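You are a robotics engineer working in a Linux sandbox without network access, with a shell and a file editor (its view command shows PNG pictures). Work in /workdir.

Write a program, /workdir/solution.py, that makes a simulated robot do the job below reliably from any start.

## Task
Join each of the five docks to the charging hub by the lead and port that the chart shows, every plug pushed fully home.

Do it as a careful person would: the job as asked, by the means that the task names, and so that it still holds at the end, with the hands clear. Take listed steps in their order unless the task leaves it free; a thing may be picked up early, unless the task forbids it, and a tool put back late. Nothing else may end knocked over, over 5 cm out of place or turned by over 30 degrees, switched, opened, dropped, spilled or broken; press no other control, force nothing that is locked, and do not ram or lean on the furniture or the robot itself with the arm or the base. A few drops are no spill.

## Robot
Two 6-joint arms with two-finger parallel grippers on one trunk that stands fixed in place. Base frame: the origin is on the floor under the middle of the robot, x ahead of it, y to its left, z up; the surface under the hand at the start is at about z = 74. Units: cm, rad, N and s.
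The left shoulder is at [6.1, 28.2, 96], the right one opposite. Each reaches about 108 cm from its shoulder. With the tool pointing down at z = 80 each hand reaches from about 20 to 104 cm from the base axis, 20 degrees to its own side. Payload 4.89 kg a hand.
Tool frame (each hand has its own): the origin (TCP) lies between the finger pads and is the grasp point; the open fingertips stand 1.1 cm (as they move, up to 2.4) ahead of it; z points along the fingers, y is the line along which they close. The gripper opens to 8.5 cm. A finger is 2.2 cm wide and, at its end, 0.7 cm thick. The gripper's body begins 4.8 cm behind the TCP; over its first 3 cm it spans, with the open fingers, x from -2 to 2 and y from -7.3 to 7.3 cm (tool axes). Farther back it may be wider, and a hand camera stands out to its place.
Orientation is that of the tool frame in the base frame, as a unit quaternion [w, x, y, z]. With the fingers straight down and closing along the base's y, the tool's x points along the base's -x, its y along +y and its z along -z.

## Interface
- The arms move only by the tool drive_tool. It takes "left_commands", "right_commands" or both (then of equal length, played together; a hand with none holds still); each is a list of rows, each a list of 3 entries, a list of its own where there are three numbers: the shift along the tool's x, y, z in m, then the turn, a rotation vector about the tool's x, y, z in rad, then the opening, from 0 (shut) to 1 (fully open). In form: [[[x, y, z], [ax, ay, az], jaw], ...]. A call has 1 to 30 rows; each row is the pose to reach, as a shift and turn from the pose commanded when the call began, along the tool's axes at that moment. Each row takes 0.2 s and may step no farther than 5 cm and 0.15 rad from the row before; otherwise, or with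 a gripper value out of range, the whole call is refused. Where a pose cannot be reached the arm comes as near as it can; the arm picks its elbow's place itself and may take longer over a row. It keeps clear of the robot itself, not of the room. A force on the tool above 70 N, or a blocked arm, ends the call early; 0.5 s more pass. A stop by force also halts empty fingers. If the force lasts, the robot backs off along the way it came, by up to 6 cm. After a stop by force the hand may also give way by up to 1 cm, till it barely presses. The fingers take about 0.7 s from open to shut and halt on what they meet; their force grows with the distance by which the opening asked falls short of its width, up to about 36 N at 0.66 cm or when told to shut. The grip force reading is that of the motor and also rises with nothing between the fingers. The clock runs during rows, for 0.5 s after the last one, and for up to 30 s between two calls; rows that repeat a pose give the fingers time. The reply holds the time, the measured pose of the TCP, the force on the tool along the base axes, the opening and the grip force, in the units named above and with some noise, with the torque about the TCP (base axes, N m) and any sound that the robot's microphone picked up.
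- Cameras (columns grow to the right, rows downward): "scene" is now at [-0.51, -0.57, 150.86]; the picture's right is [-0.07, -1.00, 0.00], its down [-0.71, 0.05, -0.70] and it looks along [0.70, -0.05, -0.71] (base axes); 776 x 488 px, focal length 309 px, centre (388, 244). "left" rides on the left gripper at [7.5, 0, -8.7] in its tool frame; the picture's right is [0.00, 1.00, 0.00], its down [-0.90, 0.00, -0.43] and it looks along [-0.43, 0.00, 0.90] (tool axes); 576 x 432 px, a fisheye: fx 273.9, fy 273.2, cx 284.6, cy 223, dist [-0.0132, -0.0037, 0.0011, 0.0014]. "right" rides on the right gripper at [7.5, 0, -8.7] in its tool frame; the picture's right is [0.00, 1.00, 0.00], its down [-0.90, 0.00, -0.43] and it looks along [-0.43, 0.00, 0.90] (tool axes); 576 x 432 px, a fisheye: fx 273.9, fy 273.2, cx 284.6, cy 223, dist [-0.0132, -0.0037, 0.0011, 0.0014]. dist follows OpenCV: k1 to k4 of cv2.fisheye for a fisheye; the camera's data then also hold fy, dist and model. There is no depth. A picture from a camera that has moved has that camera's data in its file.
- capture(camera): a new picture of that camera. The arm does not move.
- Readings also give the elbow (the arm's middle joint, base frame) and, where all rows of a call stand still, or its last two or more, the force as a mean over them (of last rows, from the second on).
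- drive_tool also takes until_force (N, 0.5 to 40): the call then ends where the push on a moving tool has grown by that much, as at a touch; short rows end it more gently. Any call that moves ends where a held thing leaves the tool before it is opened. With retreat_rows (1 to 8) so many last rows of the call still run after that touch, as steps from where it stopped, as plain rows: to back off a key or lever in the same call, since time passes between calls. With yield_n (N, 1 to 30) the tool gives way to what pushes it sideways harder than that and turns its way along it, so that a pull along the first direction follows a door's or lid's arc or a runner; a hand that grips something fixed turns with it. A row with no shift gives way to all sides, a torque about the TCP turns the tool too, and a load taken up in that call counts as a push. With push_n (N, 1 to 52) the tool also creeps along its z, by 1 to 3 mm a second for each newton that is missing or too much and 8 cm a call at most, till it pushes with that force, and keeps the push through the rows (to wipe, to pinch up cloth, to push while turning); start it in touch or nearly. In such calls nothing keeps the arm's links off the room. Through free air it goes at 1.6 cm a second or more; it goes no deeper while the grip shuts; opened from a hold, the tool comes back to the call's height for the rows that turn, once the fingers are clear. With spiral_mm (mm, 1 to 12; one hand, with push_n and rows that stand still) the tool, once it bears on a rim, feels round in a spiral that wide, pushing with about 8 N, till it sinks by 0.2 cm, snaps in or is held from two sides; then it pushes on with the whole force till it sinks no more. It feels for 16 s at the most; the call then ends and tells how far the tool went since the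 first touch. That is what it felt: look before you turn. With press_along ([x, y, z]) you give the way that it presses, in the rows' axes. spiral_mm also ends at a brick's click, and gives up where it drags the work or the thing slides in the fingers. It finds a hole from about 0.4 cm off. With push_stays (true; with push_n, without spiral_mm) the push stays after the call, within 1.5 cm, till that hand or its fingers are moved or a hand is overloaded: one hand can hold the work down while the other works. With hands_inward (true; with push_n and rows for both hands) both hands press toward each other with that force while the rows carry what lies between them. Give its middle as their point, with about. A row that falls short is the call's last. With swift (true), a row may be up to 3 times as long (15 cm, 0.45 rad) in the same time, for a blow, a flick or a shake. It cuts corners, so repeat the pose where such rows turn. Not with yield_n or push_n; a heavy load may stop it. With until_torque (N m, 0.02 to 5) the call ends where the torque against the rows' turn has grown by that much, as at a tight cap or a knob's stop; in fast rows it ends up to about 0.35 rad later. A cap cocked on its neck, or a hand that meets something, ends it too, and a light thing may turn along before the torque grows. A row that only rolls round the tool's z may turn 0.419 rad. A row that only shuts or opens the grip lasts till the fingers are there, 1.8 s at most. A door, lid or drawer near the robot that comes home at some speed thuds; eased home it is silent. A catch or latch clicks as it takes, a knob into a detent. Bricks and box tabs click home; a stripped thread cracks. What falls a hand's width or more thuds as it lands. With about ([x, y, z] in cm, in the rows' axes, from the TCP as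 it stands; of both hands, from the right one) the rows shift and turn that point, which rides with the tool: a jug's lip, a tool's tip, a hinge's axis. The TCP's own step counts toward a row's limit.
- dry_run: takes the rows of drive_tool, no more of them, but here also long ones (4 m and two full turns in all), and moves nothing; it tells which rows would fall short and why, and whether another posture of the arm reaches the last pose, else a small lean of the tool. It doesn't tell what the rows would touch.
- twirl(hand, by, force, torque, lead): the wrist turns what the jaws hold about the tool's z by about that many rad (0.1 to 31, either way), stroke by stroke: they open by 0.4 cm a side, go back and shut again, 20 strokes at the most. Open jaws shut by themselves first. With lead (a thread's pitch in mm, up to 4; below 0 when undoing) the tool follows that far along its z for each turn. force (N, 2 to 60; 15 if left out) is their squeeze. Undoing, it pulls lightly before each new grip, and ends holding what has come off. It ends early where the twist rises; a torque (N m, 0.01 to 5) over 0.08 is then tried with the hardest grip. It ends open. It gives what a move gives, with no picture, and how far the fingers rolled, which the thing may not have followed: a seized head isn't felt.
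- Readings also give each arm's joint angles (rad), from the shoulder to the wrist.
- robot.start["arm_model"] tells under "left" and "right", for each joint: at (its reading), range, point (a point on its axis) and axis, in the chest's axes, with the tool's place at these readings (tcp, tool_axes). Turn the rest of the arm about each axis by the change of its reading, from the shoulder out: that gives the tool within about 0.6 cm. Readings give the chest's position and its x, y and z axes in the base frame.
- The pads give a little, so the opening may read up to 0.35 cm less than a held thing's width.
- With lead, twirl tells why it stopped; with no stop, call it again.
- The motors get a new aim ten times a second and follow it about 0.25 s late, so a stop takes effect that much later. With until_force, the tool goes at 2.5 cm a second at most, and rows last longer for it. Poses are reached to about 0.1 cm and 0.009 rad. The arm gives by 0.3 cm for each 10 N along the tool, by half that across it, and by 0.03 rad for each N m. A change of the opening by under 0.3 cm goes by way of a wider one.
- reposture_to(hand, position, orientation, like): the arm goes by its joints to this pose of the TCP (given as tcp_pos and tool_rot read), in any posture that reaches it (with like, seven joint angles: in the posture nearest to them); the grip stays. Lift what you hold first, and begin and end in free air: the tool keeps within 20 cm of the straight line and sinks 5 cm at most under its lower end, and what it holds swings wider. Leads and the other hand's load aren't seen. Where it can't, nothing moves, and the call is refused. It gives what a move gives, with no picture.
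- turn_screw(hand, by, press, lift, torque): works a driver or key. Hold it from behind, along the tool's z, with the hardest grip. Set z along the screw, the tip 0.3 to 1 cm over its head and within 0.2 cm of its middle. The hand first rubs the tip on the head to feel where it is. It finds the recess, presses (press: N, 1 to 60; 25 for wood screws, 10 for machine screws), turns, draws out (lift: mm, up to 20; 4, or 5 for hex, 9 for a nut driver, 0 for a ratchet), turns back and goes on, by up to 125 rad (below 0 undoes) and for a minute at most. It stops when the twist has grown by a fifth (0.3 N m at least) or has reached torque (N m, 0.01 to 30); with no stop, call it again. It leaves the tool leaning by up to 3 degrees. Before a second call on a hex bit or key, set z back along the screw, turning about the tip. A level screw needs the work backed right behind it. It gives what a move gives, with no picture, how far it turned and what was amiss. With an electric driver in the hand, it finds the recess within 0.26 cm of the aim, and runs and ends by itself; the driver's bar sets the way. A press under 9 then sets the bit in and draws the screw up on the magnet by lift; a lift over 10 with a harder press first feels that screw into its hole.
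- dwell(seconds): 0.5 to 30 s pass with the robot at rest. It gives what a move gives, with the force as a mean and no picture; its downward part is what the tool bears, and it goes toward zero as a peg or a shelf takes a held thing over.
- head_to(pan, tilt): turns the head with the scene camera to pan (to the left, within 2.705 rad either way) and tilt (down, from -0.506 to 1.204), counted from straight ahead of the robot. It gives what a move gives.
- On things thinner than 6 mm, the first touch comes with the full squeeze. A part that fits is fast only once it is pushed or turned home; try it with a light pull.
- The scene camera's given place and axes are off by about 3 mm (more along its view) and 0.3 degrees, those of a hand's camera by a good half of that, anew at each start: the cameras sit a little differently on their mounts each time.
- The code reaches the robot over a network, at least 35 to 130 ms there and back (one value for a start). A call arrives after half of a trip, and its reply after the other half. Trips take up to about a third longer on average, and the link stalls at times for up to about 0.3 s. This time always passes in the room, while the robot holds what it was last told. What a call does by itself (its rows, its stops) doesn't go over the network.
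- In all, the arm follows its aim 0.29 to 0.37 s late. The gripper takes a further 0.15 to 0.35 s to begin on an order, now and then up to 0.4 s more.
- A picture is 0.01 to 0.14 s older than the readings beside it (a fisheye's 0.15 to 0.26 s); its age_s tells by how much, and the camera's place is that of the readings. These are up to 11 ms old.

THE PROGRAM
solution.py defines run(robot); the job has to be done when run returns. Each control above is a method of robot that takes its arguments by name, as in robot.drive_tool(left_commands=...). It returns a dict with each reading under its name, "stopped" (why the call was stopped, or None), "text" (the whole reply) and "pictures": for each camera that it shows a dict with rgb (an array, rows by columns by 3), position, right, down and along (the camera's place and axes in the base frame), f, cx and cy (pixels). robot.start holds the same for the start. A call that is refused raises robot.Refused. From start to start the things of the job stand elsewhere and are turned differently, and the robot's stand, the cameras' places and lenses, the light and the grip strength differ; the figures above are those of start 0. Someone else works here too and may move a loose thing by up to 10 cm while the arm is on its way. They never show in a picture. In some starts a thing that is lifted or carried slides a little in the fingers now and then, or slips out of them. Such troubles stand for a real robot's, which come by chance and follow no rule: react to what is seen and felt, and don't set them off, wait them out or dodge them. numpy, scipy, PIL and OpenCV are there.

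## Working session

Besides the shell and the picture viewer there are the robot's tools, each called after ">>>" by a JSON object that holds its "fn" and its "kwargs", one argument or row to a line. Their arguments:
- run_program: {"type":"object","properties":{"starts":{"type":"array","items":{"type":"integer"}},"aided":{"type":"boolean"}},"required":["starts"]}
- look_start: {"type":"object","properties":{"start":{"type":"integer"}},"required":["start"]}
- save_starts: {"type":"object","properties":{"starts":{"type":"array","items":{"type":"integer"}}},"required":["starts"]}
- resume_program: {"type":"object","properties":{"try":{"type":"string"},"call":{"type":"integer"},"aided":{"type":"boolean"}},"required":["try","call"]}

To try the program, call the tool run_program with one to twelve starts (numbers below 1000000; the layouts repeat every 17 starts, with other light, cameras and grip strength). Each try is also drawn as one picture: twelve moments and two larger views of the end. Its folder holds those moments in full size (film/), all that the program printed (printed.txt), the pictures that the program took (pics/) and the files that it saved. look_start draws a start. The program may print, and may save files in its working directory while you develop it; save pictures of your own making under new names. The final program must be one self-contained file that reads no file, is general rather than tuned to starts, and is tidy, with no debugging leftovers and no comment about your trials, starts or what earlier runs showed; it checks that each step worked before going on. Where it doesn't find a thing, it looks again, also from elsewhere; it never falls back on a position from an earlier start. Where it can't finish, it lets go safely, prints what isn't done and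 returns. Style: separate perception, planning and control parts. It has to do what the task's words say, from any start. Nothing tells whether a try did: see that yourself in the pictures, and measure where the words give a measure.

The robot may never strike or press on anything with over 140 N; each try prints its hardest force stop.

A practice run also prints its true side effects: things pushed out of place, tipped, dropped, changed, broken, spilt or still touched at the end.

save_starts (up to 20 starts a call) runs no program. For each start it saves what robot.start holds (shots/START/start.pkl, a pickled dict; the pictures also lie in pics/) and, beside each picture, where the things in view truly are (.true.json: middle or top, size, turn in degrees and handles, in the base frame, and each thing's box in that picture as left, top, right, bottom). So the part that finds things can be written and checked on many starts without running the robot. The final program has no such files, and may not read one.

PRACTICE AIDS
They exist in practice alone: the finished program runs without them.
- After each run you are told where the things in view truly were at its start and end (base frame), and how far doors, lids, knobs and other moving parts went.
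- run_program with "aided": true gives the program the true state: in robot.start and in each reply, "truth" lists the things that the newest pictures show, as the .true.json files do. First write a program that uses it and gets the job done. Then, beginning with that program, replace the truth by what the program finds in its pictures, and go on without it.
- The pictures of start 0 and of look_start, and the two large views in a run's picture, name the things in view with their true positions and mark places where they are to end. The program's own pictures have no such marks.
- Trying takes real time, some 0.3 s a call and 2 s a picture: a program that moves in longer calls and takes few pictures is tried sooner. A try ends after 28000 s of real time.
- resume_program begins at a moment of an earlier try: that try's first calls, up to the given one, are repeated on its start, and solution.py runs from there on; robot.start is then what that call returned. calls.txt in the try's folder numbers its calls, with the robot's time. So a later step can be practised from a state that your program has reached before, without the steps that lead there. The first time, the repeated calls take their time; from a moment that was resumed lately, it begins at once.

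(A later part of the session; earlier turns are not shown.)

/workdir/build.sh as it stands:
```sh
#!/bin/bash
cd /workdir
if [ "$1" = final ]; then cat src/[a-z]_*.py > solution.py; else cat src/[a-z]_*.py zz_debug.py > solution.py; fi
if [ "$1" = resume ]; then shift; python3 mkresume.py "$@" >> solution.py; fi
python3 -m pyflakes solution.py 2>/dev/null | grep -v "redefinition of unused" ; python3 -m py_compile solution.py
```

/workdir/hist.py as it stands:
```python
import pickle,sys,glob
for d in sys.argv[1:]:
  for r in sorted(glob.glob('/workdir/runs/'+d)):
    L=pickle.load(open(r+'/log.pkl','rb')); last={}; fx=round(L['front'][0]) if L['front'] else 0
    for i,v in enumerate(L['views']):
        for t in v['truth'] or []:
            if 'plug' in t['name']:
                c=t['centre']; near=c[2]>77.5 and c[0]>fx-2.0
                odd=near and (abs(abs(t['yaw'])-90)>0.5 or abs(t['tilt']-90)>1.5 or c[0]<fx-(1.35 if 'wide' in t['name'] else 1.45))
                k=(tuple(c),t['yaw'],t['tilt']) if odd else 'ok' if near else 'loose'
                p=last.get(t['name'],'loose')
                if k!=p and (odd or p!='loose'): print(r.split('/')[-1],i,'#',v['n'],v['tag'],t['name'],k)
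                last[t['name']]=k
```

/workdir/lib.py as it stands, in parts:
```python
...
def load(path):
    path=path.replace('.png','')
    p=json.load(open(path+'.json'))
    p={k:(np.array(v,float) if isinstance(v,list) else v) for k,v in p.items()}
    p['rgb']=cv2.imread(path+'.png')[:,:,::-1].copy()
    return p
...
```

```bash
cd /workdir && cat zz_debug.py mkresume.py ex.sh lg.sh; ls runs | tail -40
```

```text
# ===== debug wrapper (not part of the final program) =====
import pickle as _pk, functools as _ft, time as _tm
np.set_printoptions(precision=2,suppress=True,linewidth=250)
_LOG=open('log.txt','w'); _VIEWS=[]; _S=dict(n=0,t=0,truth={},depth=0,job=None,tag='')
def _w(*a): print(' '*_S['depth']+' '.join(str(x) for x in a),file=_LOG,flush=True)
def _short(t):
    import re
    t=re.sub(r'the force on the tool changed by as much as was asked; the commanded pose now lies on the row.s line.*','FORCE',t); return t[:200]
def _f(x):
    if isinstance(x,Plug): return f'Plug({x.colour} {x.kind.name} {x.centre} y{x.yaw:.2f} p{x.pitch:.2f} r{x.roll:.2f} m{x.misfit:.2f})'
    if isinstance(x,Hold): return f'Hold({x.colour} {x.kind.name} {x.centre} l{x.lean:.3f})'
    if isinstance(x,Pose): return f'Pose({x.tcp} {x.angles})'
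    if isinstance(x,Grasp): return f'Grasp({_f(x.pose)} o{x.opening:.2f})'
    if isinstance(x,Hand): return x.side
    if isinstance(x,Port): return f'Port{x.point}'
    if isinstance(x,Drag): return f'Drag({_f(x.grasp)} -> {_f(x.goal)} c{x.cost:.1f})'
    if isinstance(x,Step): return f'Step({x.action.__name__} {x.hand.side[0]}:{x.plug.colour[0]}{x.plug.kind.name[0]} c{x.cost:.0f})'
    if isinstance(x,Kind): return x.name
    if isinstance(x,(LeadPicture,View,Job,Front,Clutter)): return '.'
    if isinstance(x,(list,tuple)): return '['+' '.join(_f(y) for y in x)+']'
    if isinstance(x,(float,np.floating)): return f'{x:.2f}'
    return str(x)
class _Robot:
    def __init__(s,r): s.r=r; s.start=r.start; s.Refused=r.Refused
    def __getattr__(s,name):
        def call(**kw):
            o=getattr(s.r,name)(**kw); _S['n']+=1; _S['t']=o.get('t',_S['t']); _S['o']=o
            for t in o.get('truth') or []: _S['truth'][t['name']]=t
            if name=='drive_tool':
                sides=[k for k in SIDES if k+'_commands' in kw]
                opts={k:v for k,v in kw.items() if not k.endswith('commands')}
                extra=[l for l in o['text'].split('\n') if not l.startswith(('left','right','chest','head','t:'))]
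                if len(sides)==1 or extra:
                    k=sides[0]; P=Pose.of(o[k+'_tcp_pos'],Rotation.from_quat(np.roll(o[k+'_tool_rot'],-1)).as_matrix())
                    _w(f"#{_S['n']} t{o['t']} {k[0]} n{len(kw[k+'_commands'])}",_f(P),'F',np.array(o.get(k+'_mean force') or o[k+'_force']).round(1),'w',o[k+'_gripper_width'],_f(list(opts.values())) if opts else '',_short(' '.join(extra)))
            return o
        return call
_look=Hand.look
def _look2(self):
    v=_look(self); o=_S['o']; j=_S['job']
    _VIEWS.append(dict(n=_S['n'],tag=_S['tag'],side=self.side,tcp=v.pose.tcp,angles=v.pose.angles,opening=v.opening,mount=self.mount,picture={k:x for k,x in o['pictures'][self.side].items() if k!='rgb'},truth=o.get('truth'),front=j.front and (j.front.distance,j.front.yaw)))
    t=''
    if self.jaw==0 and o.get('truth'):
        c=min((t for t in o['truth'] if 'plug' in t['name']),key=lambda t:np.linalg.norm(t['centre']-v.pose.tcp),default=None)
        if c: t=f"TRUE {c['name']} {c['centre']} tilt {c['tilt']} local {v.pose.tool.T@(c['centre']-v.pose.tcp)}"
    _w(f"#{_S['n']} look{len(_VIEWS)-1} {self.side}",t); return v
Hand.look=_look2
def _trace(owner,name,quiet=False):
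    f=getattr(owner,name) if owner else globals()[name]
    @_ft.wraps(f)
    def g(*a,**k):
        if isinstance(a[0],Job): _S['job']=a[0]
        old=_S['tag']; _S['tag']=name
        if not quiet: _w('>',name,_f(a[1:] if owner else a)[:260])
        _S['depth']+=1
        try: r=f(*a,**k)
        except Exception as e: _w('!!',name,repr(e)); raise
        finally: _S['depth']-=1; _S['tag']=old
        if r is not None:
            _w('<',name,_f(r))
            p=r[0] if isinstance(r,tuple) and len(r)>1 else None
            if isinstance(p,Plug) and _S['truth']:
                t=_S['truth'].get(f'{p.colour} {p.kind.name} plug'); _w('  TRUE',t and (t['centre'],round(float(wrap(np.radians(t['yaw']+90))),2)))
        return r
    setattr(owner,name,g) if owner else globals().__setitem__(name,g)
for _n in [n for n in vars(Job) if not n.startswith('_') and n not in ('pose_both','pose_one','look_both','open_kinds','hand_for','survey','seated_ports','over','carry','ranked','next_step','look_round','push_home','check_hold','hover','secure','set_up','all_seated')]:
    if callable(getattr(Job,_n)): _trace(Job,_n)
_ins=Job.insert
def _ins2(self,hand,hold,port):
    hand.look(); return _ins(self,hand,hold,port)
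Job.insert=_ins2
_brg=Job.bring
def _brg2(self,hand,hold,port):
    hand.look(); return _brg(self,hand,hold,port)
Job.bring=_brg2
_cho=Job.ranked
def _cho2(self,plugs,clutter):
    c=order_costs(plugs,clutter,self.wiring,self.front); _S.setdefault('rounds',[]).append((_S['n'],[(k[0],k[1].name) for k in self.seated]))
    _w('SURVEY',' '.join(f'{p.colour[0]}{p.kind.name[0]}({p.centre[0]:.0f},{p.centre[1]:.0f},{p.yaw:.1f}{"E" if p.on_edge else ""} m{p.misfit:.2f} c{c[p.key]:.2f})' for p in plugs)); return _cho(self,plugs,clutter)
Job.ranked=_cho2
_trace(None,'seat_gap',True); _trace(None,'seat_skew',True); _trace(None,'seat_overhang',True); _trace(None,'trapped_length',True); _trace(None,'plan_drag',True); _trace(None,'plugging_grasp',True)
_adj=adjust
def adjust(ports,front):
    r=_adj(ports,front); _w('adjust',r[0],np.percentile(r[2],[50,90,100]),[p.point for p in ports][4]); return r
_run=run
def run(robot):
    try: _run(_Robot(robot))
    finally:
        j=_S['job']
        _pk.dump(dict(views=_VIEWS,hub=j.hub,rounds=_S.get('rounds'),front=j.front and (j.front.distance,j.front.yaw),mounts={k:h.mount for k,h in j.hands.items()},wiring={(k[0],k[1].name):p.point for k,p in j.wiring.items()}),open('log.pkl','wb'))
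        print('seated',len(j.seated),'calls',_S['n'],'t',_S['t'],'cpu',round(_tm.process_time()))
import sys,pickle,glob
d=glob.glob('/workdir/runs/'+sys.argv[1])[0]; L=pickle.load(open(d+'/log.pkl','rb')); n=int(sys.argv[2])
seated=[s for k,s in L['rounds'] if k>=n][0] if len(sys.argv)<4 else [(c,k) for c,k in L['wiring'] if c[0]+k[0] in sys.argv[3].split(',')]
print(f'''
def _restore(self):
    K=dict(wide=WIDE,small=SMALL); _S['job']=self
    self.front=Front{tuple(map(float,L['front']))}; self.hub={float(L['hub'])}
    for k,m in { {k:m.tolist() for k,m in L['mounts'].items()} }.items(): self.hands[k].mount=np.array(m)
    self.wiring={{(c,K[k]):Port(K[k],np.array(p)) for (c,k),p in { {k:p.tolist() for k,p in L['wiring'].items()} }.items()}}
    self.seated={{(c,K[k]) for c,k in {seated}}}
Job.set_up=_restore
''')
#!/bin/bash
# ex.sh RUN CALL key "[(x,y,turn,roll),...]"
cd /workdir; ./build.sh resume $1 $2 && cat >> solution.py <<P

def _exp(self):
    self.set_up()
    hand=self.hands['left']
    def find():
        plugs,far=self.survey(0)
        p=next(p for p in plugs if p.colour[0]+p.kind.name[0]=='$3')
        p,close=self.inspect(hand,p); print(_f(p)); return p,close
    for x,y,tn,roll in $4:
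        p,close=find()
        yaw=min((wrap(p.yaw),wrap(p.yaw+np.pi)),key=lambda a:max(abs(a),abs(a+tn)))
        g=Grasp.at(p.centre,yaw,0.05,TABLE_Z+(0.5 if p.on_edge else 0.12),2.4 if p.on_edge else 2.8)
        self.hover(hand,g); self.shut_on(hand,g,p)
        loc=hand.pose.tool.T@(p.centre-hand.pose.tcp); z=p.centre[2]
        hand.shift(1.5*UP,step=1.0,until_force=4)
        ok=hand.move(Pose.aiming(np.array([x,y,z+1.5]),loc,yaw+tn,0.05),step=1.5,until_force=3)
        c=hand.pose.place(loc); c[2]=z+(0.9 if roll else 0.1)
        hand.move(Pose.aiming(c,loc,hand.pose.yaw,0.05,roll),step=1.0,until_force=4)
        print('  ->',(x,y,tn,roll),ok,hand.opening); hand.grip(g.opening); self.withdraw(hand)
    find()
Job.work=_exp
Job.finish=lambda self:None
P
#!/bin/bash
# compact event list of runs
for d in "$@"; do for r in /workdir/runs/$d; do python3 - $r <<'P'
import sys,re,glob
import numpy as np
out=[];look=-1;n=0;hold=None;fresh=True
for l in open(sys.argv[1]+'/log.txt'):
    l=l.strip()
    if l=='PUSHTEST': break
    m=re.match(r'#(\d+)',l)
    if m: n=m.group(1)
    k=re.search(r'look(\d+)',l)
    if k: look=k.group(1)
    m=re.search(r'< take Hold\(\w+ \w+ \[(.*?)\] l(\S+)\)',l)
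    if m: hold=np.array(m.group(1).split(),float); first=None
    m=re.search(r'tilt (\d+) local \[(.*)\]',l)
    if m and hold is not None:
        v=np.array(m.group(2).split(),float)
        if first is None: first=v
        elif np.abs(v-first).max()>0.3 or abs(int(m.group(1))-90)>4: out.append(f'SLID{np.round(v-first,2)}t{m.group(1)}@{look}')
    if l.startswith('SURVEY'): out.append(f'\n  #{n} L{int(look)+1}')
    elif l.startswith('> study'): m=re.search(r'Plug\((\w)\w+ (\w)',l); out.append(m.group(1)+m.group(2)+'?')
    elif l.startswith('< best_step'): m=re.search(r'Step\((\w+) \S+ c(\d+)',l); out.append('' if m.group(2)=='0' else m.group(1)[:4]+m.group(2))
    elif l.startswith('> carry_out'): m=re.search(r'Step\((\w+) (\S+)',l); out.append(dict(plug_in='',draw_out='DRAG ',tip_over='TIP ',swing_round='SWING ')[m.group(1)]+m.group(2))
    elif l.startswith('< trapped_length') and float(l.split()[-1])>0: out.append('trap'+l.split()[-1][:-1])
    elif l.startswith('> push_again'): out.append('AGAIN')
    elif l.startswith('> check_all'): out.append('\n  CHECK')
    elif l.startswith('< seat_skew') and abs(float(l.split()[-1]))>0.021: out.append('SKEW'+l.split()[-1])
    elif l.startswith('< seat_overhang') and abs(float(l.split()[-1])+0.02)>0.09: out.append('OVER'+l.split()[-1])
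    elif l.startswith('< seat_gap') and float(l.split()[-1])>0.3: out.append('GAP'+l.split()[-1])
    elif l.startswith('< is_home False'): out.append('-')
    elif l.startswith(('!! study','!! plug_in','!! draw_out','!! tip_over','!! swing_round')): out.append(l.split(None,2)[2])
    elif l.startswith(('!! work','!! finish')): out.append(l)
    if '[20 5 ' in l: out.append('SPIRALsnap' if 'snap' in l else 'SPIRALmiss')
    if '[18]' in l: out.append('snap' if 'snap' in l else 'miss')
    if 'heard' in l and 'snap' not in l: out.append(re.search(r'heard: (\w+)',l).group(1).upper()+f'#{n}')
s=' '.join(x for x in out if x)
s=re.sub(r'\n  #\d+ L\d+ (\w\w)\? \w:\1 snap (?=\n)',r' \1',s)
s=re.sub(r'\n  #\d+ L\d+ (\w\w)\? (?:trap\S+ )?draw(\d|1\d) DRAG \w:\1 *',r' \1~',s)
s=re.sub(r'\n  CHECK *$',' CHECKED',s)
print('==',sys.argv[1].split('/')[-1],open(sys.argv[1]+'/printed.txt').read().strip().split('\n')[-1][:80],s)
P
done; done
015_start31
015_start33
015_start40
016_start27
017_start102
017_start103
017_start104
017_start105
017_start106
017_start107
017_start108
017_start109
017_start110
017_start111
017_start112
017_start113
018_start112
019_start107
019_start112
019_start113
019_start114
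019_start115
019_start116
019_start117
019_start118
020_start131
020_start132
020_start133
020_start134
020_start135
020_start136
020_start137
020_start138
020_start139
021_start114
022_start114
023_start114
024_start114
025_start114
026_start114
```

```bash
cd /workdir && ./build.sh && cat src/a_geom.py | sed -n 1,199p
```

```text
"""Joins five docks to a charging hub by the leads and ports that a chart shows.

Lengths are in cm, angles in rad and forces in N, in the robot's base frame.
The parts: geometry, perception, planning, control, and the job that uses them.
"""
import functools
import itertools
from collections import Counter
from collections.abc import Callable
from dataclasses import dataclass, field, replace

import cv2
import numpy as np
from scipy import ndimage
from scipy.optimize import least_squares, linear_sum_assignment
from scipy.spatial import cKDTree
from scipy.spatial.transform import Rotation

# ---------------------------------------------------------------------------
# Dimensions and geometry
# ---------------------------------------------------------------------------

UP = np.array([0.0, 0.0, 1.0])
SIDES = {"left": 1.0, "right": -1.0}
COLOURS = ("blue", "yellow", "white", "green", "red")
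TABLE_Z = 74.0
PORT_HEIGHT = 4.0
BODY_LENGTH = 2.6
EDGE_ROUNDING = 0.12
SLEEVE_LENGTH = 0.9
CABLE_RADIUS = 0.2
CABLE_LENGTH = 40.0
FINGER_REACH = 2.4
FINGER_WIDTH = 2.2
FINGER_THICKNESS = 0.7
FULL_OPENING = 8.5
MOUNT_SPREAD = np.array([0.15, 0.15, 0.25, 0.003, 0.003, 0.003])


@dataclass(frozen=True)
class Kind:
    """The shape of a plug: its moulded body and the metal shell ahead of it."""
    name: str
    width: float
    height: float
    shell_width: float
    shell_height: float
    shell_length: float


WIDE = Kind("wide", 1.7, 0.9, 1.2, 0.45, 0.9)
SMALL = Kind("small", 1.4, 0.8, 0.85, 0.3, 0.7)
KINDS = (WIDE, SMALL)


def turn(axis, angle):
    return Rotation.from_euler(axis, angle).as_matrix()


def heading(yaw):
    return np.array([np.cos(yaw), np.sin(yaw), 0.0])


def bearing(vector):
    return np.arctan2(vector[1], vector[0])


def unit(vector):
    return vector / max(np.linalg.norm(vector), 1e-9)


def wrap(angle):
    return (angle + np.pi) % (2 * np.pi) - np.pi


def tool_axes(yaw, lean, roll=0.0):
    """Tool axes for fingers that point down, leant forward toward the heading yaw."""
    return turn("z", yaw) @ turn("x", roll) @ turn("y", -lean) @ np.diag([-1.0, 1.0, -1.0])


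@dataclass
class Pose:
    """A pose of the tool: its TCP and the angles that tool_axes takes."""
    tcp: np.ndarray
    yaw: float = 0.0
    lean: float = 0.0
    roll: float = 0.0

    @classmethod
    def of(cls, tcp, tool):
        yaw, roll, pitch = Rotation.from_matrix(tool @ tool_axes(0.0, 0.0)).as_euler("ZXY")
        return cls(np.array(tcp, float), yaw, -pitch, roll)

    @classmethod
    def aiming(cls, target, local, yaw, lean, roll=0.0):
        """The pose with these angles in which the tool's point local lies at target."""
        return cls(target - tool_axes(yaw, lean, roll) @ local, yaw, lean, roll)

    @property
    def angles(self):
        return np.array([self.yaw, self.lean, self.roll])

    @property
    def tool(self):
        return tool_axes(*self.angles)

    def place(self, local):
        return self.tcp + np.asarray(local) @ self.tool.T

    def shifted(self, shift):
        return Pose(self.tcp + shift, *self.angles)

    def at_height(self, z):
        return self.shifted((z - self.tcp[2]) * UP)

    def toward(self, other, share):
        return Pose(self.tcp + share * (other.tcp - self.tcp), *(self.angles + share * (other.angles - self.angles)))


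def box_corners(low, high):
    return np.array(list(itertools.product(*zip(low, high))), float)


class View:
    """A picture from a hand's fisheye camera, with that camera's place and axes."""

    LENS_RADIUS = 1.07

    def __init__(self, picture, side, pose, opening, mount):
        self.rgb = np.asarray(picture["rgb"], np.float32)
        self.side, self.pose, self.opening = side, pose, opening
        self.focal = np.array([picture["f"], picture["fy"]], float)
        self.middle = np.array([picture["cx"], picture["cy"]], float)
        self.dist = np.asarray(picture["dist"], float)
        u, _, vt = np.linalg.svd(np.array([picture[k] for k in ("right", "down", "along")], float))
        self.given = np.asarray(picture["position"], float), u @ vt
        self.remount(mount)
        self.clear = self._clear_pixels()

    def _clear_pixels(self):
        """Marks the pixels that lie inside the lens's circle and are not hidden by the hand."""
        gap, tip = self.opening / 2, FINGER_REACH - 1.2 * (self.opening / FULL_OPENING) ** 3
        pad = box_corners([-1.2, gap - 0.1, tip - 4.5], [1.2, gap + 1.4, tip + 0.1])
        links = box_corners([-2.0, max(gap - 1.0, 0.0), -7.8], [1.3, gap + 3.2, tip - 3.5])
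        palm = box_corners([-2.0, -4.0, -7.8], [1.4, 4.0, -4.8])
        hidden = np.zeros(self.rgb.shape[:2], np.uint8)
        for part in (pad, pad * [1, -1, 1], links, links * [1, -1, 1], palm):
            cv2.fillConvexPoly(hidden, cv2.convexHull(self.project(self.pose.place(part)).astype(np.int32)), 1)
        inside = np.linalg.norm((self.pixels() - self.middle) / self.focal, axis=-1) < self.LENS_RADIUS
        return ndimage.binary_erosion(inside & (hidden == 0), iterations=3)

    def remount(self, mount):
        """Corrects the given camera pose by a shift and a turn in the camera's own axes."""
        position, axes = self.given
        self.position = position + mount[:3] @ axes
        self.axes = Rotation.from_rotvec(mount[3:]).as_matrix() @ axes
        return self

    def _stretch(self, angle):
        return 1 + angle ** 2 * np.polyval(self.dist[::-1], angle ** 2)

    def project(self, points):
        local = (np.asarray(points, float) - self.position) @ self.axes.T
        radius = np.maximum(np.hypot(local[..., 0], local[..., 1]), 1e-9)
        angle = np.minimum(np.arctan2(radius, local[..., 2]), 1.6)
        scale = angle * self._stretch(angle) / radius
        return self.middle + self.focal * local[..., :2] * scale[..., None]

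    def rays(self, pixels):
        flat = (np.asarray(pixels, float) - self.middle) / self.focal
        radius = np.maximum(np.linalg.norm(flat, axis=-1, keepdims=True), 1e-9)
        angle = radius
        for _ in range(4):
            angle = radius / self._stretch(angle)
        return np.concatenate([flat * np.sin(angle) / radius, np.cos(angle)], axis=-1) @ self.axes

    def on_level(self, pixels, z):
        """Where the rays of these pixels meet the level plane at z, and how far away that is."""
        rays = self.rays(pixels)
        distance = (z - self.position[2]) / np.minimum(rays[..., 2], -0.05)
        return self.position + rays * distance[..., None], distance

    def pixels(self):
        return np.indices(self.rgb.shape[:2])[::-1].transpose(1, 2, 0).astype(float)

    def sees(self, pixels):
        limits = np.array(self.clear.shape[::-1]) - 1
        pixels = np.clip(np.round(pixels), 0, limits).astype(int)
        return self.clear[pixels[..., 1], pixels[..., 0]]

    def sample(self, points):
        """The picture's colours at a grid of points in the room, and which of them are seen."""
        pixels = self.project(points).astype(np.float32)
        return cv2.remap(self.rgb, pixels[..., 0], pixels[..., 1], cv2.INTER_LINEAR), self.sees(pixels)


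def grid(origin, across, down, columns, rows):
    """Points origin + c * across + r * down, as an array of rows by columns by 3."""
    return origin + np.multiply.outer(rows, down)[:, None] + np.multiply.outer(columns, across)[None]
```

>>> {"fn": "run_program", "kwargs": {
  "starts": [131,133,148,150,146,147,141,140],
  "aided": true
}}

```text
start 131: the program ran to its end; ended at 870 s after 568 calls; force stops 0; side effects: none; picture: runs/027_start131/film.png
truly, at the start (base frame, cm): yellow lead middle [63.2, 12.3, 74.3]; yellow wide plug middle [75.5, 14.2, 74.4], turned -99.0 degrees; yellow small plug middle [74.1, 6.5, 74.4], turned -101.0 degrees; blue lead middle [65.0, 21.1, 74.3]; blue wide plug middle [76.9, 26.8, 74.4], turned -80.0 degrees; blue small plug middle [76.1, 19.6, 74.4], turned -73.0 degrees; white lead middle [60.6, -15.1, 74.2]; white wide plug middle [73.0, -16.0, 74.4], turned -113.0 degrees; white small plug middle [69.8, -23.4, 74.4], turned -113.0 degrees; red lead middle [67.2, -9.1, 74.2]; red wide plug middle [77.3, -5.8, 74.4], turned -72.0 degrees; red small plug middle [79.7, -13.4, 74.4], turned -72.0 degrees; green lead middle [67.6, -40.8, 74.2]; green wide plug middle [76.8, -32.4, 74.4], turned -66.0 degrees; green small plug middle [79.9, -39.8, 74.4], turned -66.0 degrees
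truly, at the end (base frame, cm): yellow lead middle [75.6, 15.5, 76.5]; yellow wide plug middle [83.7, 3.6, 78.0], turned -91.0 degrees; yellow small plug middle [83.6, 28.0, 78.0], turned -90.0 degrees; blue lead middle [73.9, 12.7, 76.3]; blue wide plug middle [83.7, 7.2, 78.0], turned -90.0 degrees; blue small plug middle [83.6, 17.5, 78.0], turned -90.0 degrees; white lead middle [72.6, -8.9, 76.0]; white wide plug middle [83.7, 0.0, 78.0], turned -90.0 degrees; white small plug middle [83.6, -17.5, 78.0], turned -90.0 degrees; red lead middle [73.3, -15.6, 76.1]; red wide plug middle [83.7, -7.2, 78.0], turned -90.0 degrees; red small plug middle [83.6, -27.5, 78.0], turned -90.0 degrees; green lead middle [76.4, -20.5, 77.1]; green wide plug middle [83.7, -3.6, 78.0], turned -90.0 degrees; green small plug middle [83.6, -37.5, 78.0], turned -90.0 degrees
seated 10 calls 568 t 869.8 cpu 61

start 133: the program ran to its end; ended at 699 s after 443 calls; force stops 0; side effects: none; picture: runs/027_start133/film.png
truly, at the start (base frame, cm): yellow lead middle [60.4, 13.0, 74.2]; yellow wide plug middle [70.2, 20.7, 74.4], turned -71.0 degrees; yellow small plug middle [72.8, 13.1, 74.4], turned -71.0 degrees; blue lead middle [58.1, 28.0, 74.2]; blue wide plug middle [68.6, 34.7, 74.4], turned -76.0 degrees; blue small plug middle [70.4, 26.9, 74.4], turned -76.0 degrees; white lead middle [55.7, -6.7, 74.3]; white wide plug middle [67.1, -1.3, 74.4], turned -86.0 degrees; white small plug middle [67.8, -9.4, 74.4], turned -82.0 degrees; red lead middle [61.5, 0.5, 74.2]; red wide plug middle [73.0, 5.2, 74.4], turned -85.0 degrees; red small plug middle [73.5, -2.8, 74.4], turned -85.0 degrees; green lead middle [61.7, -34.4, 74.2]; green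 wide plug middle [71.8, -27.1, 74.4], turned -73.0 degrees; green small plug middle [74.0, -34.8, 74.4], turned -73.0 degrees
truly, at the end (base frame, cm): yellow lead middle [71.2, 20.7, 76.2]; yellow wide plug middle [78.7, 8.6, 78.0], turned -90.0 degrees; yellow small plug middle [78.6, 33.0, 78.0], turned -90.0 degrees; blue lead middle [68.4, 16.6, 76.1]; blue wide plug middle [78.7, 12.2, 78.0], turned -90.0 degrees; blue small plug middle [78.6, 22.5, 78.0], turned -90.0 degrees; white lead middle [68.1, -6.1, 76.0]; white wide plug middle [78.7, 5.0, 78.0], turned -90.0 degrees; white small plug middle [78.6, -12.5, 78.0], turned -90.0 degrees; red lead middle [68.3, -10.4, 76.1]; red wide plug middle [78.7, -2.2, 78.0], turned -90.0 degrees; red small plug middle [78.6, -22.4, 78.0], turned -90.0 degrees; green lead middle [71.4, -15.5, 77.1]; green wide plug middle [78.7, 1.4, 78.0], turned -90.0 degrees; green small plug middle [78.6, -32.5, 78.0], turned -90.0 degrees
seated 10 calls 443 t 698.7 cpu 44

start 148: the program ran to its end; ended at 851 s after 513 calls; force stops 0; side effects: none; picture: runs/027_start148/film.png
truly, at the start (base frame, cm): yellow lead middle [63.2, 12.3, 74.3]; yellow wide plug middle [75.5, 14.2, 74.4], turned -99.0 degrees; yellow small plug middle [74.1, 6.5, 74.4], turned -101.0 degrees; blue lead middle [65.0, 21.1, 74.3]; blue wide plug middle [76.9, 26.8, 74.4], turned -80.0 degrees; blue small plug middle [76.1, 19.6, 74.4], turned -73.0 degrees; white lead middle [60.6, -15.1, 74.2]; white wide plug middle [73.0, -16.0, 74.4], turned -113.0 degrees; white small plug middle [69.8, -23.4, 74.4], turned -113.0 degrees; red lead middle [67.2, -9.1, 74.2]; red wide plug middle [77.3, -5.8,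 74.4], turned -72.0 degrees; red small plug middle [79.7, -13.4, 74.4], turned -72.0 degrees; green lead middle [67.6, -40.8, 74.2]; green wide plug middle [76.8, -32.4, 74.4], turned -66.0 degrees; green small plug middle [79.9, -39.8, 74.4], turned -66.0 degrees
truly, at the end (base frame, cm): yellow lead middle [75.7, 15.2, 76.2]; yellow wide plug middle [83.7, 3.6, 78.0], turned -90.0 degrees; yellow small plug middle [83.6, 28.0, 78.0], turned -90.0 degrees; blue lead middle [73.4, 11.9, 76.1]; blue wide plug middle [83.7, 7.2, 78.0], turned -90.0 degrees; blue small plug middle [83.6, 17.5, 78.0], turned -90.0 degrees; white lead middle [72.6, -8.9, 75.9]; white wide plug middle [83.7, 0.0, 78.0], turned -90.0 degrees; white small plug middle [83.6, -17.5, 78.0], turned -90.0 degrees; red lead middle [73.3, -15.5, 76.1]; red wide plug middle [83.7, -7.2, 78.0], turned -90.0 degrees; red small plug middle [83.6, -27.5, 78.0], turned -90.0 degrees; green lead middle [76.4, -20.5, 77.1]; green wide plug middle [83.7, -3.6, 78.0], turned -90.0 degrees; green small plug middle [83.6, -37.5, 78.0], turned -90.0 degrees
seated 10 calls 513 t 850.5 cpu 55

start 150: the program ran to its end; ended at 664 s after 432 calls; force stops 0; side effects: none; picture: runs/027_start150/film.png
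truly, at the start (base frame, cm): yellow lead middle [60.4, 13.0, 74.2]; yellow wide plug middle [70.2, 20.7, 74.4], turned -71.0 degrees; yellow small plug middle [72.8, 13.1, 74.4], turned -71.0 degrees; blue lead middle [58.1, 28.0, 74.2]; blue wide plug middle [68.6, 34.7, 74.4], turned -76.0 degrees; blue small plug middle [70.4, 26.9, 74.4], turned -76.0 degrees; white lead middle [55.7, -6.7, 74.3]; white wide plug middle [67.1, -1.3, 74.4], turned -86.0 degrees; white small plug middle [67.8, -9.4, 74.4], turned -82.0 degrees; red lead middle [61.5, 0.5, 74.2]; red wide plug middle [73.0, 5.2, 74.4], turned -85.0 degrees; red small plug middle [73.5, -2.8, 74.4], turned -85.0 degrees; green lead middle [61.7, -34.4, 74.2]; green wide plug middle [71.8, -27.1, 74.4], turned -73.0 degrees; green small plug middle [74.0, -34.8, 74.4], turned -73.0 degrees
truly, at the end (base frame, cm): yellow lead middle [71.2, 20.7, 76.2]; yellow wide plug middle [78.7, 8.6, 78.0], turned -90.0 degrees; yellow small plug middle [78.6, 33.0, 78.0], turned -90.0 degrees; blue lead middle [68.4, 16.6, 76.1]; blue wide plug middle [78.7, 12.2, 78.0], turned -90.0 degrees; blue small plug middle [78.6, 22.6, 78.0], turned -90.0 degrees; white lead middle [68.1, -6.1, 75.9]; white wide plug middle [78.7, 5.0, 78.0], turned -90.0 degrees; white small plug middle [78.6, -12.4, 78.0], turned -90.0 degrees; red lead middle [68.3, -10.4, 76.1]; red wide plug middle [78.7, -2.2, 78.0], turned -90.0 degrees; red small plug middle [78.6, -22.4, 78.0], turned -90.0 degrees; green lead middle [71.4, -15.5, 77.1]; green wide plug middle [78.7, 1.5, 78.0], turned -90.0 degrees; green small plug middle [78.6, -32.4, 78.0], turned -90.0 degrees
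seated 10 calls 432 t 663.9 cpu 45

start 146: the program ran to its end; ended at 967 s after 600 calls; force stops 0; side effects: none; picture: runs/027_start146/film.png
truly, at the start (base frame, cm): yellow lead middle [58.3, 18.5, 74.2]; yellow wide plug middle [69.3, 24.5, 74.4], turned -80.0 degrees; yellow small plug middle [70.5, 16.6, 74.4], turned -80.0 degrees; blue lead middle [58.5, 31.5, 74.2]; blue wide plug middle [68.0, 39.6, 74.4], turned -68.0 degrees; blue small plug middle [70.8, 32.1, 74.4], turned -68.0 degrees; white lead middle [63.9, 1.3, 74.2]; white wide plug middle [75.6, 5.6, 74.4], turned -89.0 degrees; white small plug middle [75.7, -2.4, 74.4], turned -89.0 degrees; red lead middle [57.1, 4.2, 74.3]; red wide plug middle [69.4, 6.9, 74.4], turned -96.0 degrees; red small plug middle [68.1, -1.0, 74.4], turned -96.0 degrees; green lead middle [48.7, -19.7, 74.2]; green wide plug middle [61.2, -19.4, 74.4], turned -107.0 degrees; green small plug middle [58.7, -27.0, 74.4], turned -107.0 degrees
truly, at the end (base frame, cm): yellow lead middle [69.3, 25.5, 77.0]; yellow wide plug middle [78.7, 13.6, 78.0], turned -90.0 degrees; yellow small plug middle [78.6, 38.0, 78.0], turned -90.0 degrees; blue lead middle [69.2, 22.2, 76.2]; blue wide plug middle [78.7, 17.2, 78.0], turned -90.0 degrees; blue small plug middle [78.6, 27.5, 78.0], turned -90.0 degrees; white lead middle [67.6, 1.2, 75.9]; white wide plug middle [78.7, 10.0, 78.0], turned -90.0 degrees; white small plug middle [78.6, -7.5, 78.0], turned -90.0 degrees; red lead middle [67.9, -7.3, 76.1]; red wide plug middle [78.7, 2.8, 78.0], turned -90.0 degrees; red small plug middle [78.6, -17.5, 78.0], turned -90.0 degrees; green lead middle [71.4, -10.5, 76.8]; green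 wide plug middle [78.7, 6.4, 78.0], turned -90.0 degrees; green small plug middle [78.6, -27.5, 78.0], turned -90.0 degrees
seated 10 calls 600 t 967.3 cpu 66

start 147: the program ran to its end; ended at 909 s after 583 calls; force stops 0; side effects: none; picture: runs/027_start147/film.png
truly, at the start (base frame, cm): yellow lead middle [50.6, 13.6, 74.3]; yellow wide plug middle [63.3, 17.7, 74.4], turned -86.0 degrees; yellow small plug middle [61.5, 10.0, 74.4], turned -87.0 degrees; blue lead middle [58.0, 31.2, 74.2]; blue wide plug middle [70.0, 34.8, 74.4], turned -92.0 degrees; blue small plug middle [69.5, 26.8, 74.4], turned -92.0 degrees; white lead middle [51.8, -17.6, 74.2]; white wide plug middle [61.8, -10.1, 74.4], turned -72.0 degrees; white small plug middle [64.2, -17.7, 74.4], turned -72.0 degrees; red lead middle [57.6, 10.5, 74.2]; red wide plug middle [70.5, 12.0, 74.4], turned -101.0 degrees; red small plug middle [67.8, 4.2, 74.4], turned -98.0 degrees; green lead middle [52.0, -30.6, 74.2]; green wide plug middle [64.0, -27.0, 74.4], turned -92.0 degrees; green small plug middle [63.6, -34.9, 74.4], turned -92.0 degrees
truly, at the end (base frame, cm): yellow lead middle [66.0, 18.3, 77.9]; yellow wide plug middle [73.7, 8.6, 78.1], turned -90.0 degrees; yellow small plug middle [73.6, 33.0, 78.0], turned -90.0 degrees; blue lead middle [63.7, 16.8, 75.6]; blue wide plug middle [73.7, 12.2, 78.0], turned -90.0 degrees; blue small plug middle [73.6, 22.5, 78.0], turned -90.0 degrees; white lead middle [62.6, -3.4, 75.9]; white wide plug middle [73.7, 5.0, 78.0], turned -90.0 degrees; white small plug middle [73.6, -12.5, 78.0], turned -90.0 degrees; red lead middle [63.1, -13.0, 75.9]; red wide plug middle [73.7, -2.2, 78.0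], turned -90.0 degrees; red small plug middle [73.6, -22.5, 78.0], turned -90.0 degrees; green lead middle [66.4, -15.5, 77.1]; green wide plug middle [73.7, 1.4, 78.0], turned -90.0 degrees; green small plug middle [73.6, -32.5, 78.0], turned -90.0 degrees
seated 10 calls 583 t 908.6 cpu 58

start 141: the program ran to its end; ended at 801 s after 500 calls; force stops 0; side effects: none; picture: runs/027_start141/film.png
truly, at the start (base frame, cm): yellow lead middle [55.8, 9.0, 74.4]; yellow wide plug middle [65.8, 16.0, 74.5], turned -74.0 degrees; yellow small plug middle [68.4, 8.5, 74.5], turned -75.0 degrees; blue lead middle [59.8, 37.7, 74.2]; blue wide plug middle [72.3, 36.9, 74.4], turned -113.0 degrees; blue small plug middle [69.1, 29.5, 74.4], turned -113.0 degrees; white lead middle [61.2, -10.1, 74.2]; white wide plug middle [73.7, -9.1, 74.4], turned -104.0 degrees; white small plug middle [71.6, -16.8, 74.4], turned -104.0 degrees; red lead middle [62.2, 11.1, 74.2]; red wide plug middle [74.7, 10.7, 74.4], turned -111.0 degrees; red small plug middle [71.7, 3.2, 74.4], turned -111.0 degrees; green lead middle [52.7, -37.1, 74.2]; green wide plug middle [59.5, -26.6, 74.4], turned -52.0 degrees; green small plug middle [64.3, -33.0, 74.4], turned -52.0 degrees
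truly, at the end (base frame, cm): yellow lead middle [70.3, 21.5, 77.4]; yellow wide plug middle [78.7, 8.6, 78.0], turned -90.0 degrees; yellow small plug middle [78.6, 33.0, 78.0], turned -90.0 degrees; blue lead middle [68.4, 18.0, 76.2]; blue wide plug middle [78.7, 12.2, 78.0], turned -90.0 degrees; blue small plug middle [78.6, 22.5, 78.0], turned -90.0 degrees; white lead middle [68.1, -5.4, 76.2]; white wide plug middle [78.7, 5.0, 78.0], turned -90.0 degrees; white small plug middle [78.6, -12.5, 78.0], turned -90.0 degrees; red lead middle [68.5, -10.4, 75.9]; red wide plug middle [78.7, -2.2, 78.0], turned -90.0 degrees; red small plug middle [78.6, -22.5, 78.0], turned -90.0 degrees; green lead middle [71.4, -15.5, 77.2]; green wide plug middle [78.7, 1.4, 78.0], turned -90.0 degrees; green small plug middle [78.6, -32.5, 78.0], turned -90.0 degrees
seated 10 calls 500 t 801.3 cpu 54

start 140: the program ran to its end; ended at 708 s after 433 calls; force stops 0; side effects: none; picture: runs/027_start140/film.png
truly, at the start (base frame, cm): yellow lead middle [59.1, 18.2, 74.2]; yellow wide plug middle [70.8, 23.1, 74.4], turned -84.0 degrees; yellow small plug middle [70.9, 15.4, 74.4], turned -87.0 degrees; blue lead middle [54.8, 30.8, 74.4]; blue wide plug middle [65.4, 32.3, 74.5], turned 100.0 degrees; blue small plug middle [62.3, 20.8, 74.5], turned 38.0 degrees; white lead middle [50.6, -7.8, 74.2]; white wide plug middle [61.6, -2.0, 74.4], turned -81.0 degrees; white small plug middle [62.8, -9.9, 74.4], turned -81.0 degrees; red lead middle [61.1, 2.8, 74.2]; red wide plug middle [71.2, 9.4, 74.4], turned -70.0 degrees; red small plug middle [73.8, 1.9, 74.4], turned -70.0 degrees; green lead middle [53.1, -27.6, 74.2]; green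 wide plug middle [63.9, -21.5, 74.4], turned -79.0 degrees; green small plug middle [65.3, -29.4, 74.4], turned -79.0 degrees
truly, at the end (base frame, cm): yellow lead middle [71.2, 25.7, 76.3]; yellow wide plug middle [78.7, 13.6, 78.0], turned -90.0 degrees; yellow small plug middle [78.6, 38.0, 78.0], turned -90.0 degrees; blue lead middle [70.8, 16.7, 76.9]; blue wide plug middle [78.7, 17.2, 78.0], turned 90.0 degrees; blue small plug middle [78.6, 27.5, 78.0], turned 90.0 degrees; white lead middle [67.9, 1.6, 76.0]; white wide plug middle [78.7, 10.0, 78.0], turned -90.0 degrees; white small plug middle [78.6, -7.5, 78.0], turned -90.0 degrees; red lead middle [68.0, -6.7, 75.9]; red wide plug middle [78.7, 2.8, 78.0], turned -90.0 degrees; red small plug middle [78.6, -17.5, 78.0], turned -90.0 degrees; green lead middle [71.4, -10.5, 77.1]; green wide plug middle [78.7, 6.4, 78.0], turned -90.0 degrees; green small plug middle [78.6, -27.5, 78.0], turned -90.0 degrees
seated 10 calls 433 t 707.8 cpu 53
```

```bash
cd /workdir && ./lg.sh '027*'; python3 hist.py '027*' | tail -30
```

```text
== 027_start131 seated 10 calls 568 t 869.8 cpu 61  rw ww~ww ws rs gs gw ys
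  #297 L81 bw? draw88 draw11 DRAG l:bw 
  #331 L89 yw? swin1 SWING l:yw  yw
  #394 L103 bw? draw2 DRAG l:bs  bw bs~bs
  CHECK SKEW0.03 AGAIN
== 027_start133 seated 10 calls 443 t 698.7 cpu 44  ws rs rw ww gs gw ys
  #262 L76 bw? trap8.0 plug25 trap8.0 draw11 DRAG l:bw  yw bs~bw bs CHECKED
== 027_start140 seated 10 calls 433 t 707.8 cpu 53  ws rs rw ww~ww gs gw bs~ys yw bs bw CHECKED
== 027_start141 seated 10 calls 500 t 801.3 cpu 54  rw rs~rs
  #117 L36 ww? r:ww SLID[ 0.1  -0.07  0.16]t95@41 snap OVER0.12 AGAIN  ws~ws bs ys~ ys~yw bw
  #372 L97 ys? trap20.5 plug25 trap20.5 plug25 l:ys snap  gs gw CHECKED
== 027_start146 seated 10 calls 600 t 967.3 cpu 66  ws
  #57 L22 rs? trap8.0 plug25 trap8.0 draw11 DRAG r:rs  ww ys bw
  #202 L57 yw? trap8.0 draw26 trap8.0 draw26 bs? draw6 DRAG l:bs  yw~ bs~
  #302 L78 bs? swin1 SWING l:bs 
  CHECK - - - - - -  gs gw
  #415 L111 rs? r:rw snap  rs bs yw~yw CHECKED
== 027_start147 seated 10 calls 583 t 908.6 cpu 58  rw rs~rs bw bs
  #188 L54 yw? l:ys snap 
  #223 L63 yw? trap5.5 draw27 trap5.5 draw27 ww? trap3.5 draw7 DRAG r:ww 
  #267 L74 yw? trap5.5 draw28 trap5.5 draw28 ww? r:ww snap  ws
  #353 L98 yw? Setback('the yellow plug is not where it was seen') 
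  #364 L103 yw? trap5.5 draw33 trap5.5 draw35 DRAG l:yw  yw gs gw
  CHECK SKEW0.03 AGAIN OVER-0.12 AGAIN GAP0.35 SKEW0.03 AGAIN
== 027_start148 seated 10 calls 513 t 850.5 cpu 55  rw ww~ww ws
  #156 L45 rs? trap16.5 plug25 trap15.5 plug25 r:rs snap  gs gw ys
  #299 L84 bw? draw91 draw11 DRAG l:bw 
  #335 L92 yw? swin1 SWING l:yw  yw bs~bs bw CHECKED
== 027_start150 seated 10 calls 432 t 663.9 cpu 45  ws rs rw ww gs gw ys
  #255 L76 bw? trap6.0 plug25 trap6.0 draw12 DRAG l:bw  yw bs~bw bs CHECKED
027_start131 134 # 537 is_home yellow wide plug ((83.7, 3.6, 78.0), -91.0, 90)
027_start133 37 # 121 is_home red wide plug ((78.7, -2.2, 77.9), -90.0, 92)
027_start133 46 # 155 is_home red wide plug ((78.7, -2.2, 78.0), -90.0, 92)
027_start133 63 # 216 plug_in red wide plug ok
027_start141 42 # 146 is_home white wide plug ((78.7, 5.0, 77.9), -90.0, 93)
027_start141 43 # 155 is_home white wide plug ((78.7, 5.0, 78.0), -90.0, 92)
027_start141 49 # 184 work white wide plug ok
027_start147 60 # 219 is_home yellow small plug ((73.6, 33.0, 78.1), -90.0, 87)
027_start147 109 # 397 work yellow small plug ((73.6, 33.0, 78.0), -89.0, 89)
027_start147 116 # 420 plug_in yellow small plug ((73.6, 33.0, 78.0), -88.0, 90)
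027_start147 117 # 427 is_home yellow wide plug ((73.7, 8.6, 78.1), -90.0, 87)
027_start147 137 # 506 is_home yellow small plug ok
027_start147 151 # 540 is_home yellow wide plug ((73.7, 8.6, 78.1), -90.0, 88)
027_start150 90 # 318 is_home yellow wide plug ((78.7, 8.6, 78.0), -90.0, 92)
```

```bash
cd /workdir && grep -n "SURVEY" -B3 runs/027_start133/log.txt | grep -E "SURVEY|look" | tail -12 | cut -c1-200; python3 -c "
import pickle
L=pickle.load(open('runs/027_start133/log.pkl','rb')); print([(n,len(s)) for n,s in L['rounds']], L['front'])
L=pickle.load(open('runs/027_start141/log.pkl','rb')); print([(n,len(s)) for n,s in L['rounds']], L['front'])"; tail -5 runs/027_start133/calls.txt | cut -c1-150; cat xv.py
```

```text
401- #296 look82 left 
402- #297 look83 right 
403: SURVEY bw(68,35,-0.1 m0.01 c1.50) bs(71,27,-0.0 m0.09 c3.63) yw(72,23,-0.8 m0.03 c1.05)
450- #330 look91 left 
451- #331 look92 right 
452: SURVEY bw(68,35,-0.1 m0.01 c2.05) bs(71,27,-0.0 m0.02 c1.04)
482- #357 look96 left 
483- #358 look97 right 
484: SURVEY bw(68,35,-0.1 m0.01 c0.05) bs(67,27,-0.0 m0.02 c0.05)
530- #390 look105 left 
531- #391 look106 right 
532: SURVEY bs(68,26,1.2 m0.01 c0.05)
[(25, 0), (58, 1), (90, 2), (125, 3), (159, 4), (193, 5), (230, 6), (262, 7), (297, 7), (331, 8), (358, 8), (391, 9)] (np.float64(79.97893882024471), np.float64(0.00029130490795284544))
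[(25, 0), (57, 1), (84, 1), (117, 2), (159, 3), (185, 3), (220, 4), (253, 5), (281, 5), (307, 5), (339, 6), (372, 7), (414, 8), (449, 9)] (np.float64(79.9828258674043), np.float64(-0.00019081063136400047))
439 692.9 s drive_tool
440 693.0 s capture
441 695.2 s drive_tool
442 695.3 s capture
443 698.7 s drive_tool
import sys
from dev import *
ims=[]
for d in sys.argv[1:]:
    r=Run(d); V=r.V
    for i in [i for i in range(len(V)-1) if V[i]['side']=='left' and V[i+1]['side']=='right' and abs(V[i]['tcp'][2]-96)<0.7]:
        im=np.ascontiguousarray(topdown([r.view(i),r.view(i+1)],xs=(48,88),ys=(-2,46),step=0.19)); cv2.putText(im,f'{d[:3]} L{i}',(4,14),0,.45,(255,255,0),1); ims.append(im)
save('v/a.png',tile(ims,7))
```

```bash
cd /workdir && sed -e 's/^    find()$/    _w("EXP DONE"); _work(self)/' -e 's/^Job.work=_exp/_work=Job.work; Job.work=_exp/' -e '/^Job.finish=/d' ex.sh > ex2.sh && chmod +x ex2.sh && ./ex2.sh 027_start133 389 bs "[(53,24,2.0,0)]" && tail -22 solution.py | head -30
```

```text
def _exp(self):
    self.set_up()
    hand=self.hands['left']
    def find():
        plugs,far=self.survey(0)
        p=next(p for p in plugs if p.colour[0]+p.kind.name[0]=='bs')
        p,close=self.inspect(hand,p); print(_f(p)); return p,close
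    for x,y,tn,roll in [(53,24,2.0,0)]:
        p,close=find()
        yaw=min((wrap(p.yaw),wrap(p.yaw+np.pi)),key=lambda a:max(abs(a),abs(a+tn)))
        g=Grasp.at(p.centre,yaw,0.05,TABLE_Z+(0.5 if p.on_edge else 0.12),2.4 if p.on_edge else 2.8)
        self.hover(hand,g); self.shut_on(hand,g,p)
        loc=hand.pose.tool.T@(p.centre-hand.pose.tcp); z=p.centre[2]
        hand.shift(1.5*UP,step=1.0,until_force=4)
        ok=hand.move(Pose.aiming(np.array([x,y,z+1.5]),loc,yaw+tn,0.05),step=1.5,until_force=3)
        c=hand.pose.place(loc); c[2]=z+(0.9 if roll else 0.1)
        hand.move(Pose.aiming(c,loc,hand.pose.yaw,0.05,roll),step=1.0,until_force=4)
        print('  ->',(x,y,tn,roll),ok,hand.opening); hand.grip(g.opening); self.withdraw(hand)
    _w("EXP DONE"); _work(self)
_work=Job.work; Job.work=_exp
```

>>> {"fn": "resume_program", "kwargs": {
  "try": "027_start133",
  "call": 388,
  "aided": true
}}

```text
start 133: the program ran to its end; ended at 768 s after 84 calls; force stops 0; side effects: none; picture: runs/028_start133/film.png
truly, at the start (base frame, cm): yellow lead middle [60.4, 13.0, 74.2]; yellow wide plug middle [70.2, 20.7, 74.4], turned -71.0 degrees; yellow small plug middle [72.8, 13.1, 74.4], turned -71.0 degrees; blue lead middle [58.1, 28.0, 74.2]; blue wide plug middle [68.6, 34.7, 74.4], turned -76.0 degrees; blue small plug middle [70.4, 26.9, 74.4], turned -76.0 degrees; white lead middle [55.7, -6.7, 74.3]; white wide plug middle [67.1, -1.3, 74.4], turned -86.0 degrees; white small plug middle [67.8, -9.4, 74.4], turned -82.0 degrees; red lead middle [61.5, 0.5, 74.2]; red wide plug middle [73.0, 5.2, 74.4], turned -85.0 degrees; red small plug middle [73.5, -2.8, 74.4], turned -85.0 degrees; green lead middle [61.7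, -34.4, 74.2]; green wide plug middle [71.8, -27.1, 74.4], turned -73.0 degrees; green small plug middle [74.0, -34.8, 74.4], turned -73.0 degrees
truly, at the end (base frame, cm): yellow lead middle [71.2, 20.7, 76.2]; yellow wide plug middle [78.7, 8.6, 78.0], turned -90.0 degrees; yellow small plug middle [78.6, 33.0, 78.0], turned -90.0 degrees; blue lead middle [68.3, 16.4, 76.0]; blue wide plug middle [78.7, 12.2, 78.0], turned -90.0 degrees; blue small plug middle [78.6, 22.5, 78.0], turned -90.0 degrees; white lead middle [68.1, -6.1, 76.0]; white wide plug middle [78.7, 5.0, 78.0], turned -90.0 degrees; white small plug middle [78.6, -12.5, 78.0], turned -90.0 degrees; red lead middle [68.3, -10.4, 76.1]; red wide plug middle [78.7, -2.2, 78.0], turned -90.0 degrees; red small plug middle [78.6, -22.4, 78.0], turned -90.0 degrees; green lead middle [71.4, -15.5, 77.1]; green wide plug middle [78.7, 1.4, 78.0], turned -90.0 degrees; green small plug middle [78.6, -32.5, 78.0], turned -90.0 degrees
Plug(blue small [68.08 26.25 74.4 ] y1.15 p0.00 r0.00 m0.02)
  -> (53, 24, 2.0, 0) True 1.38
seated 10 calls 84 t 768.4 cpu 6
```

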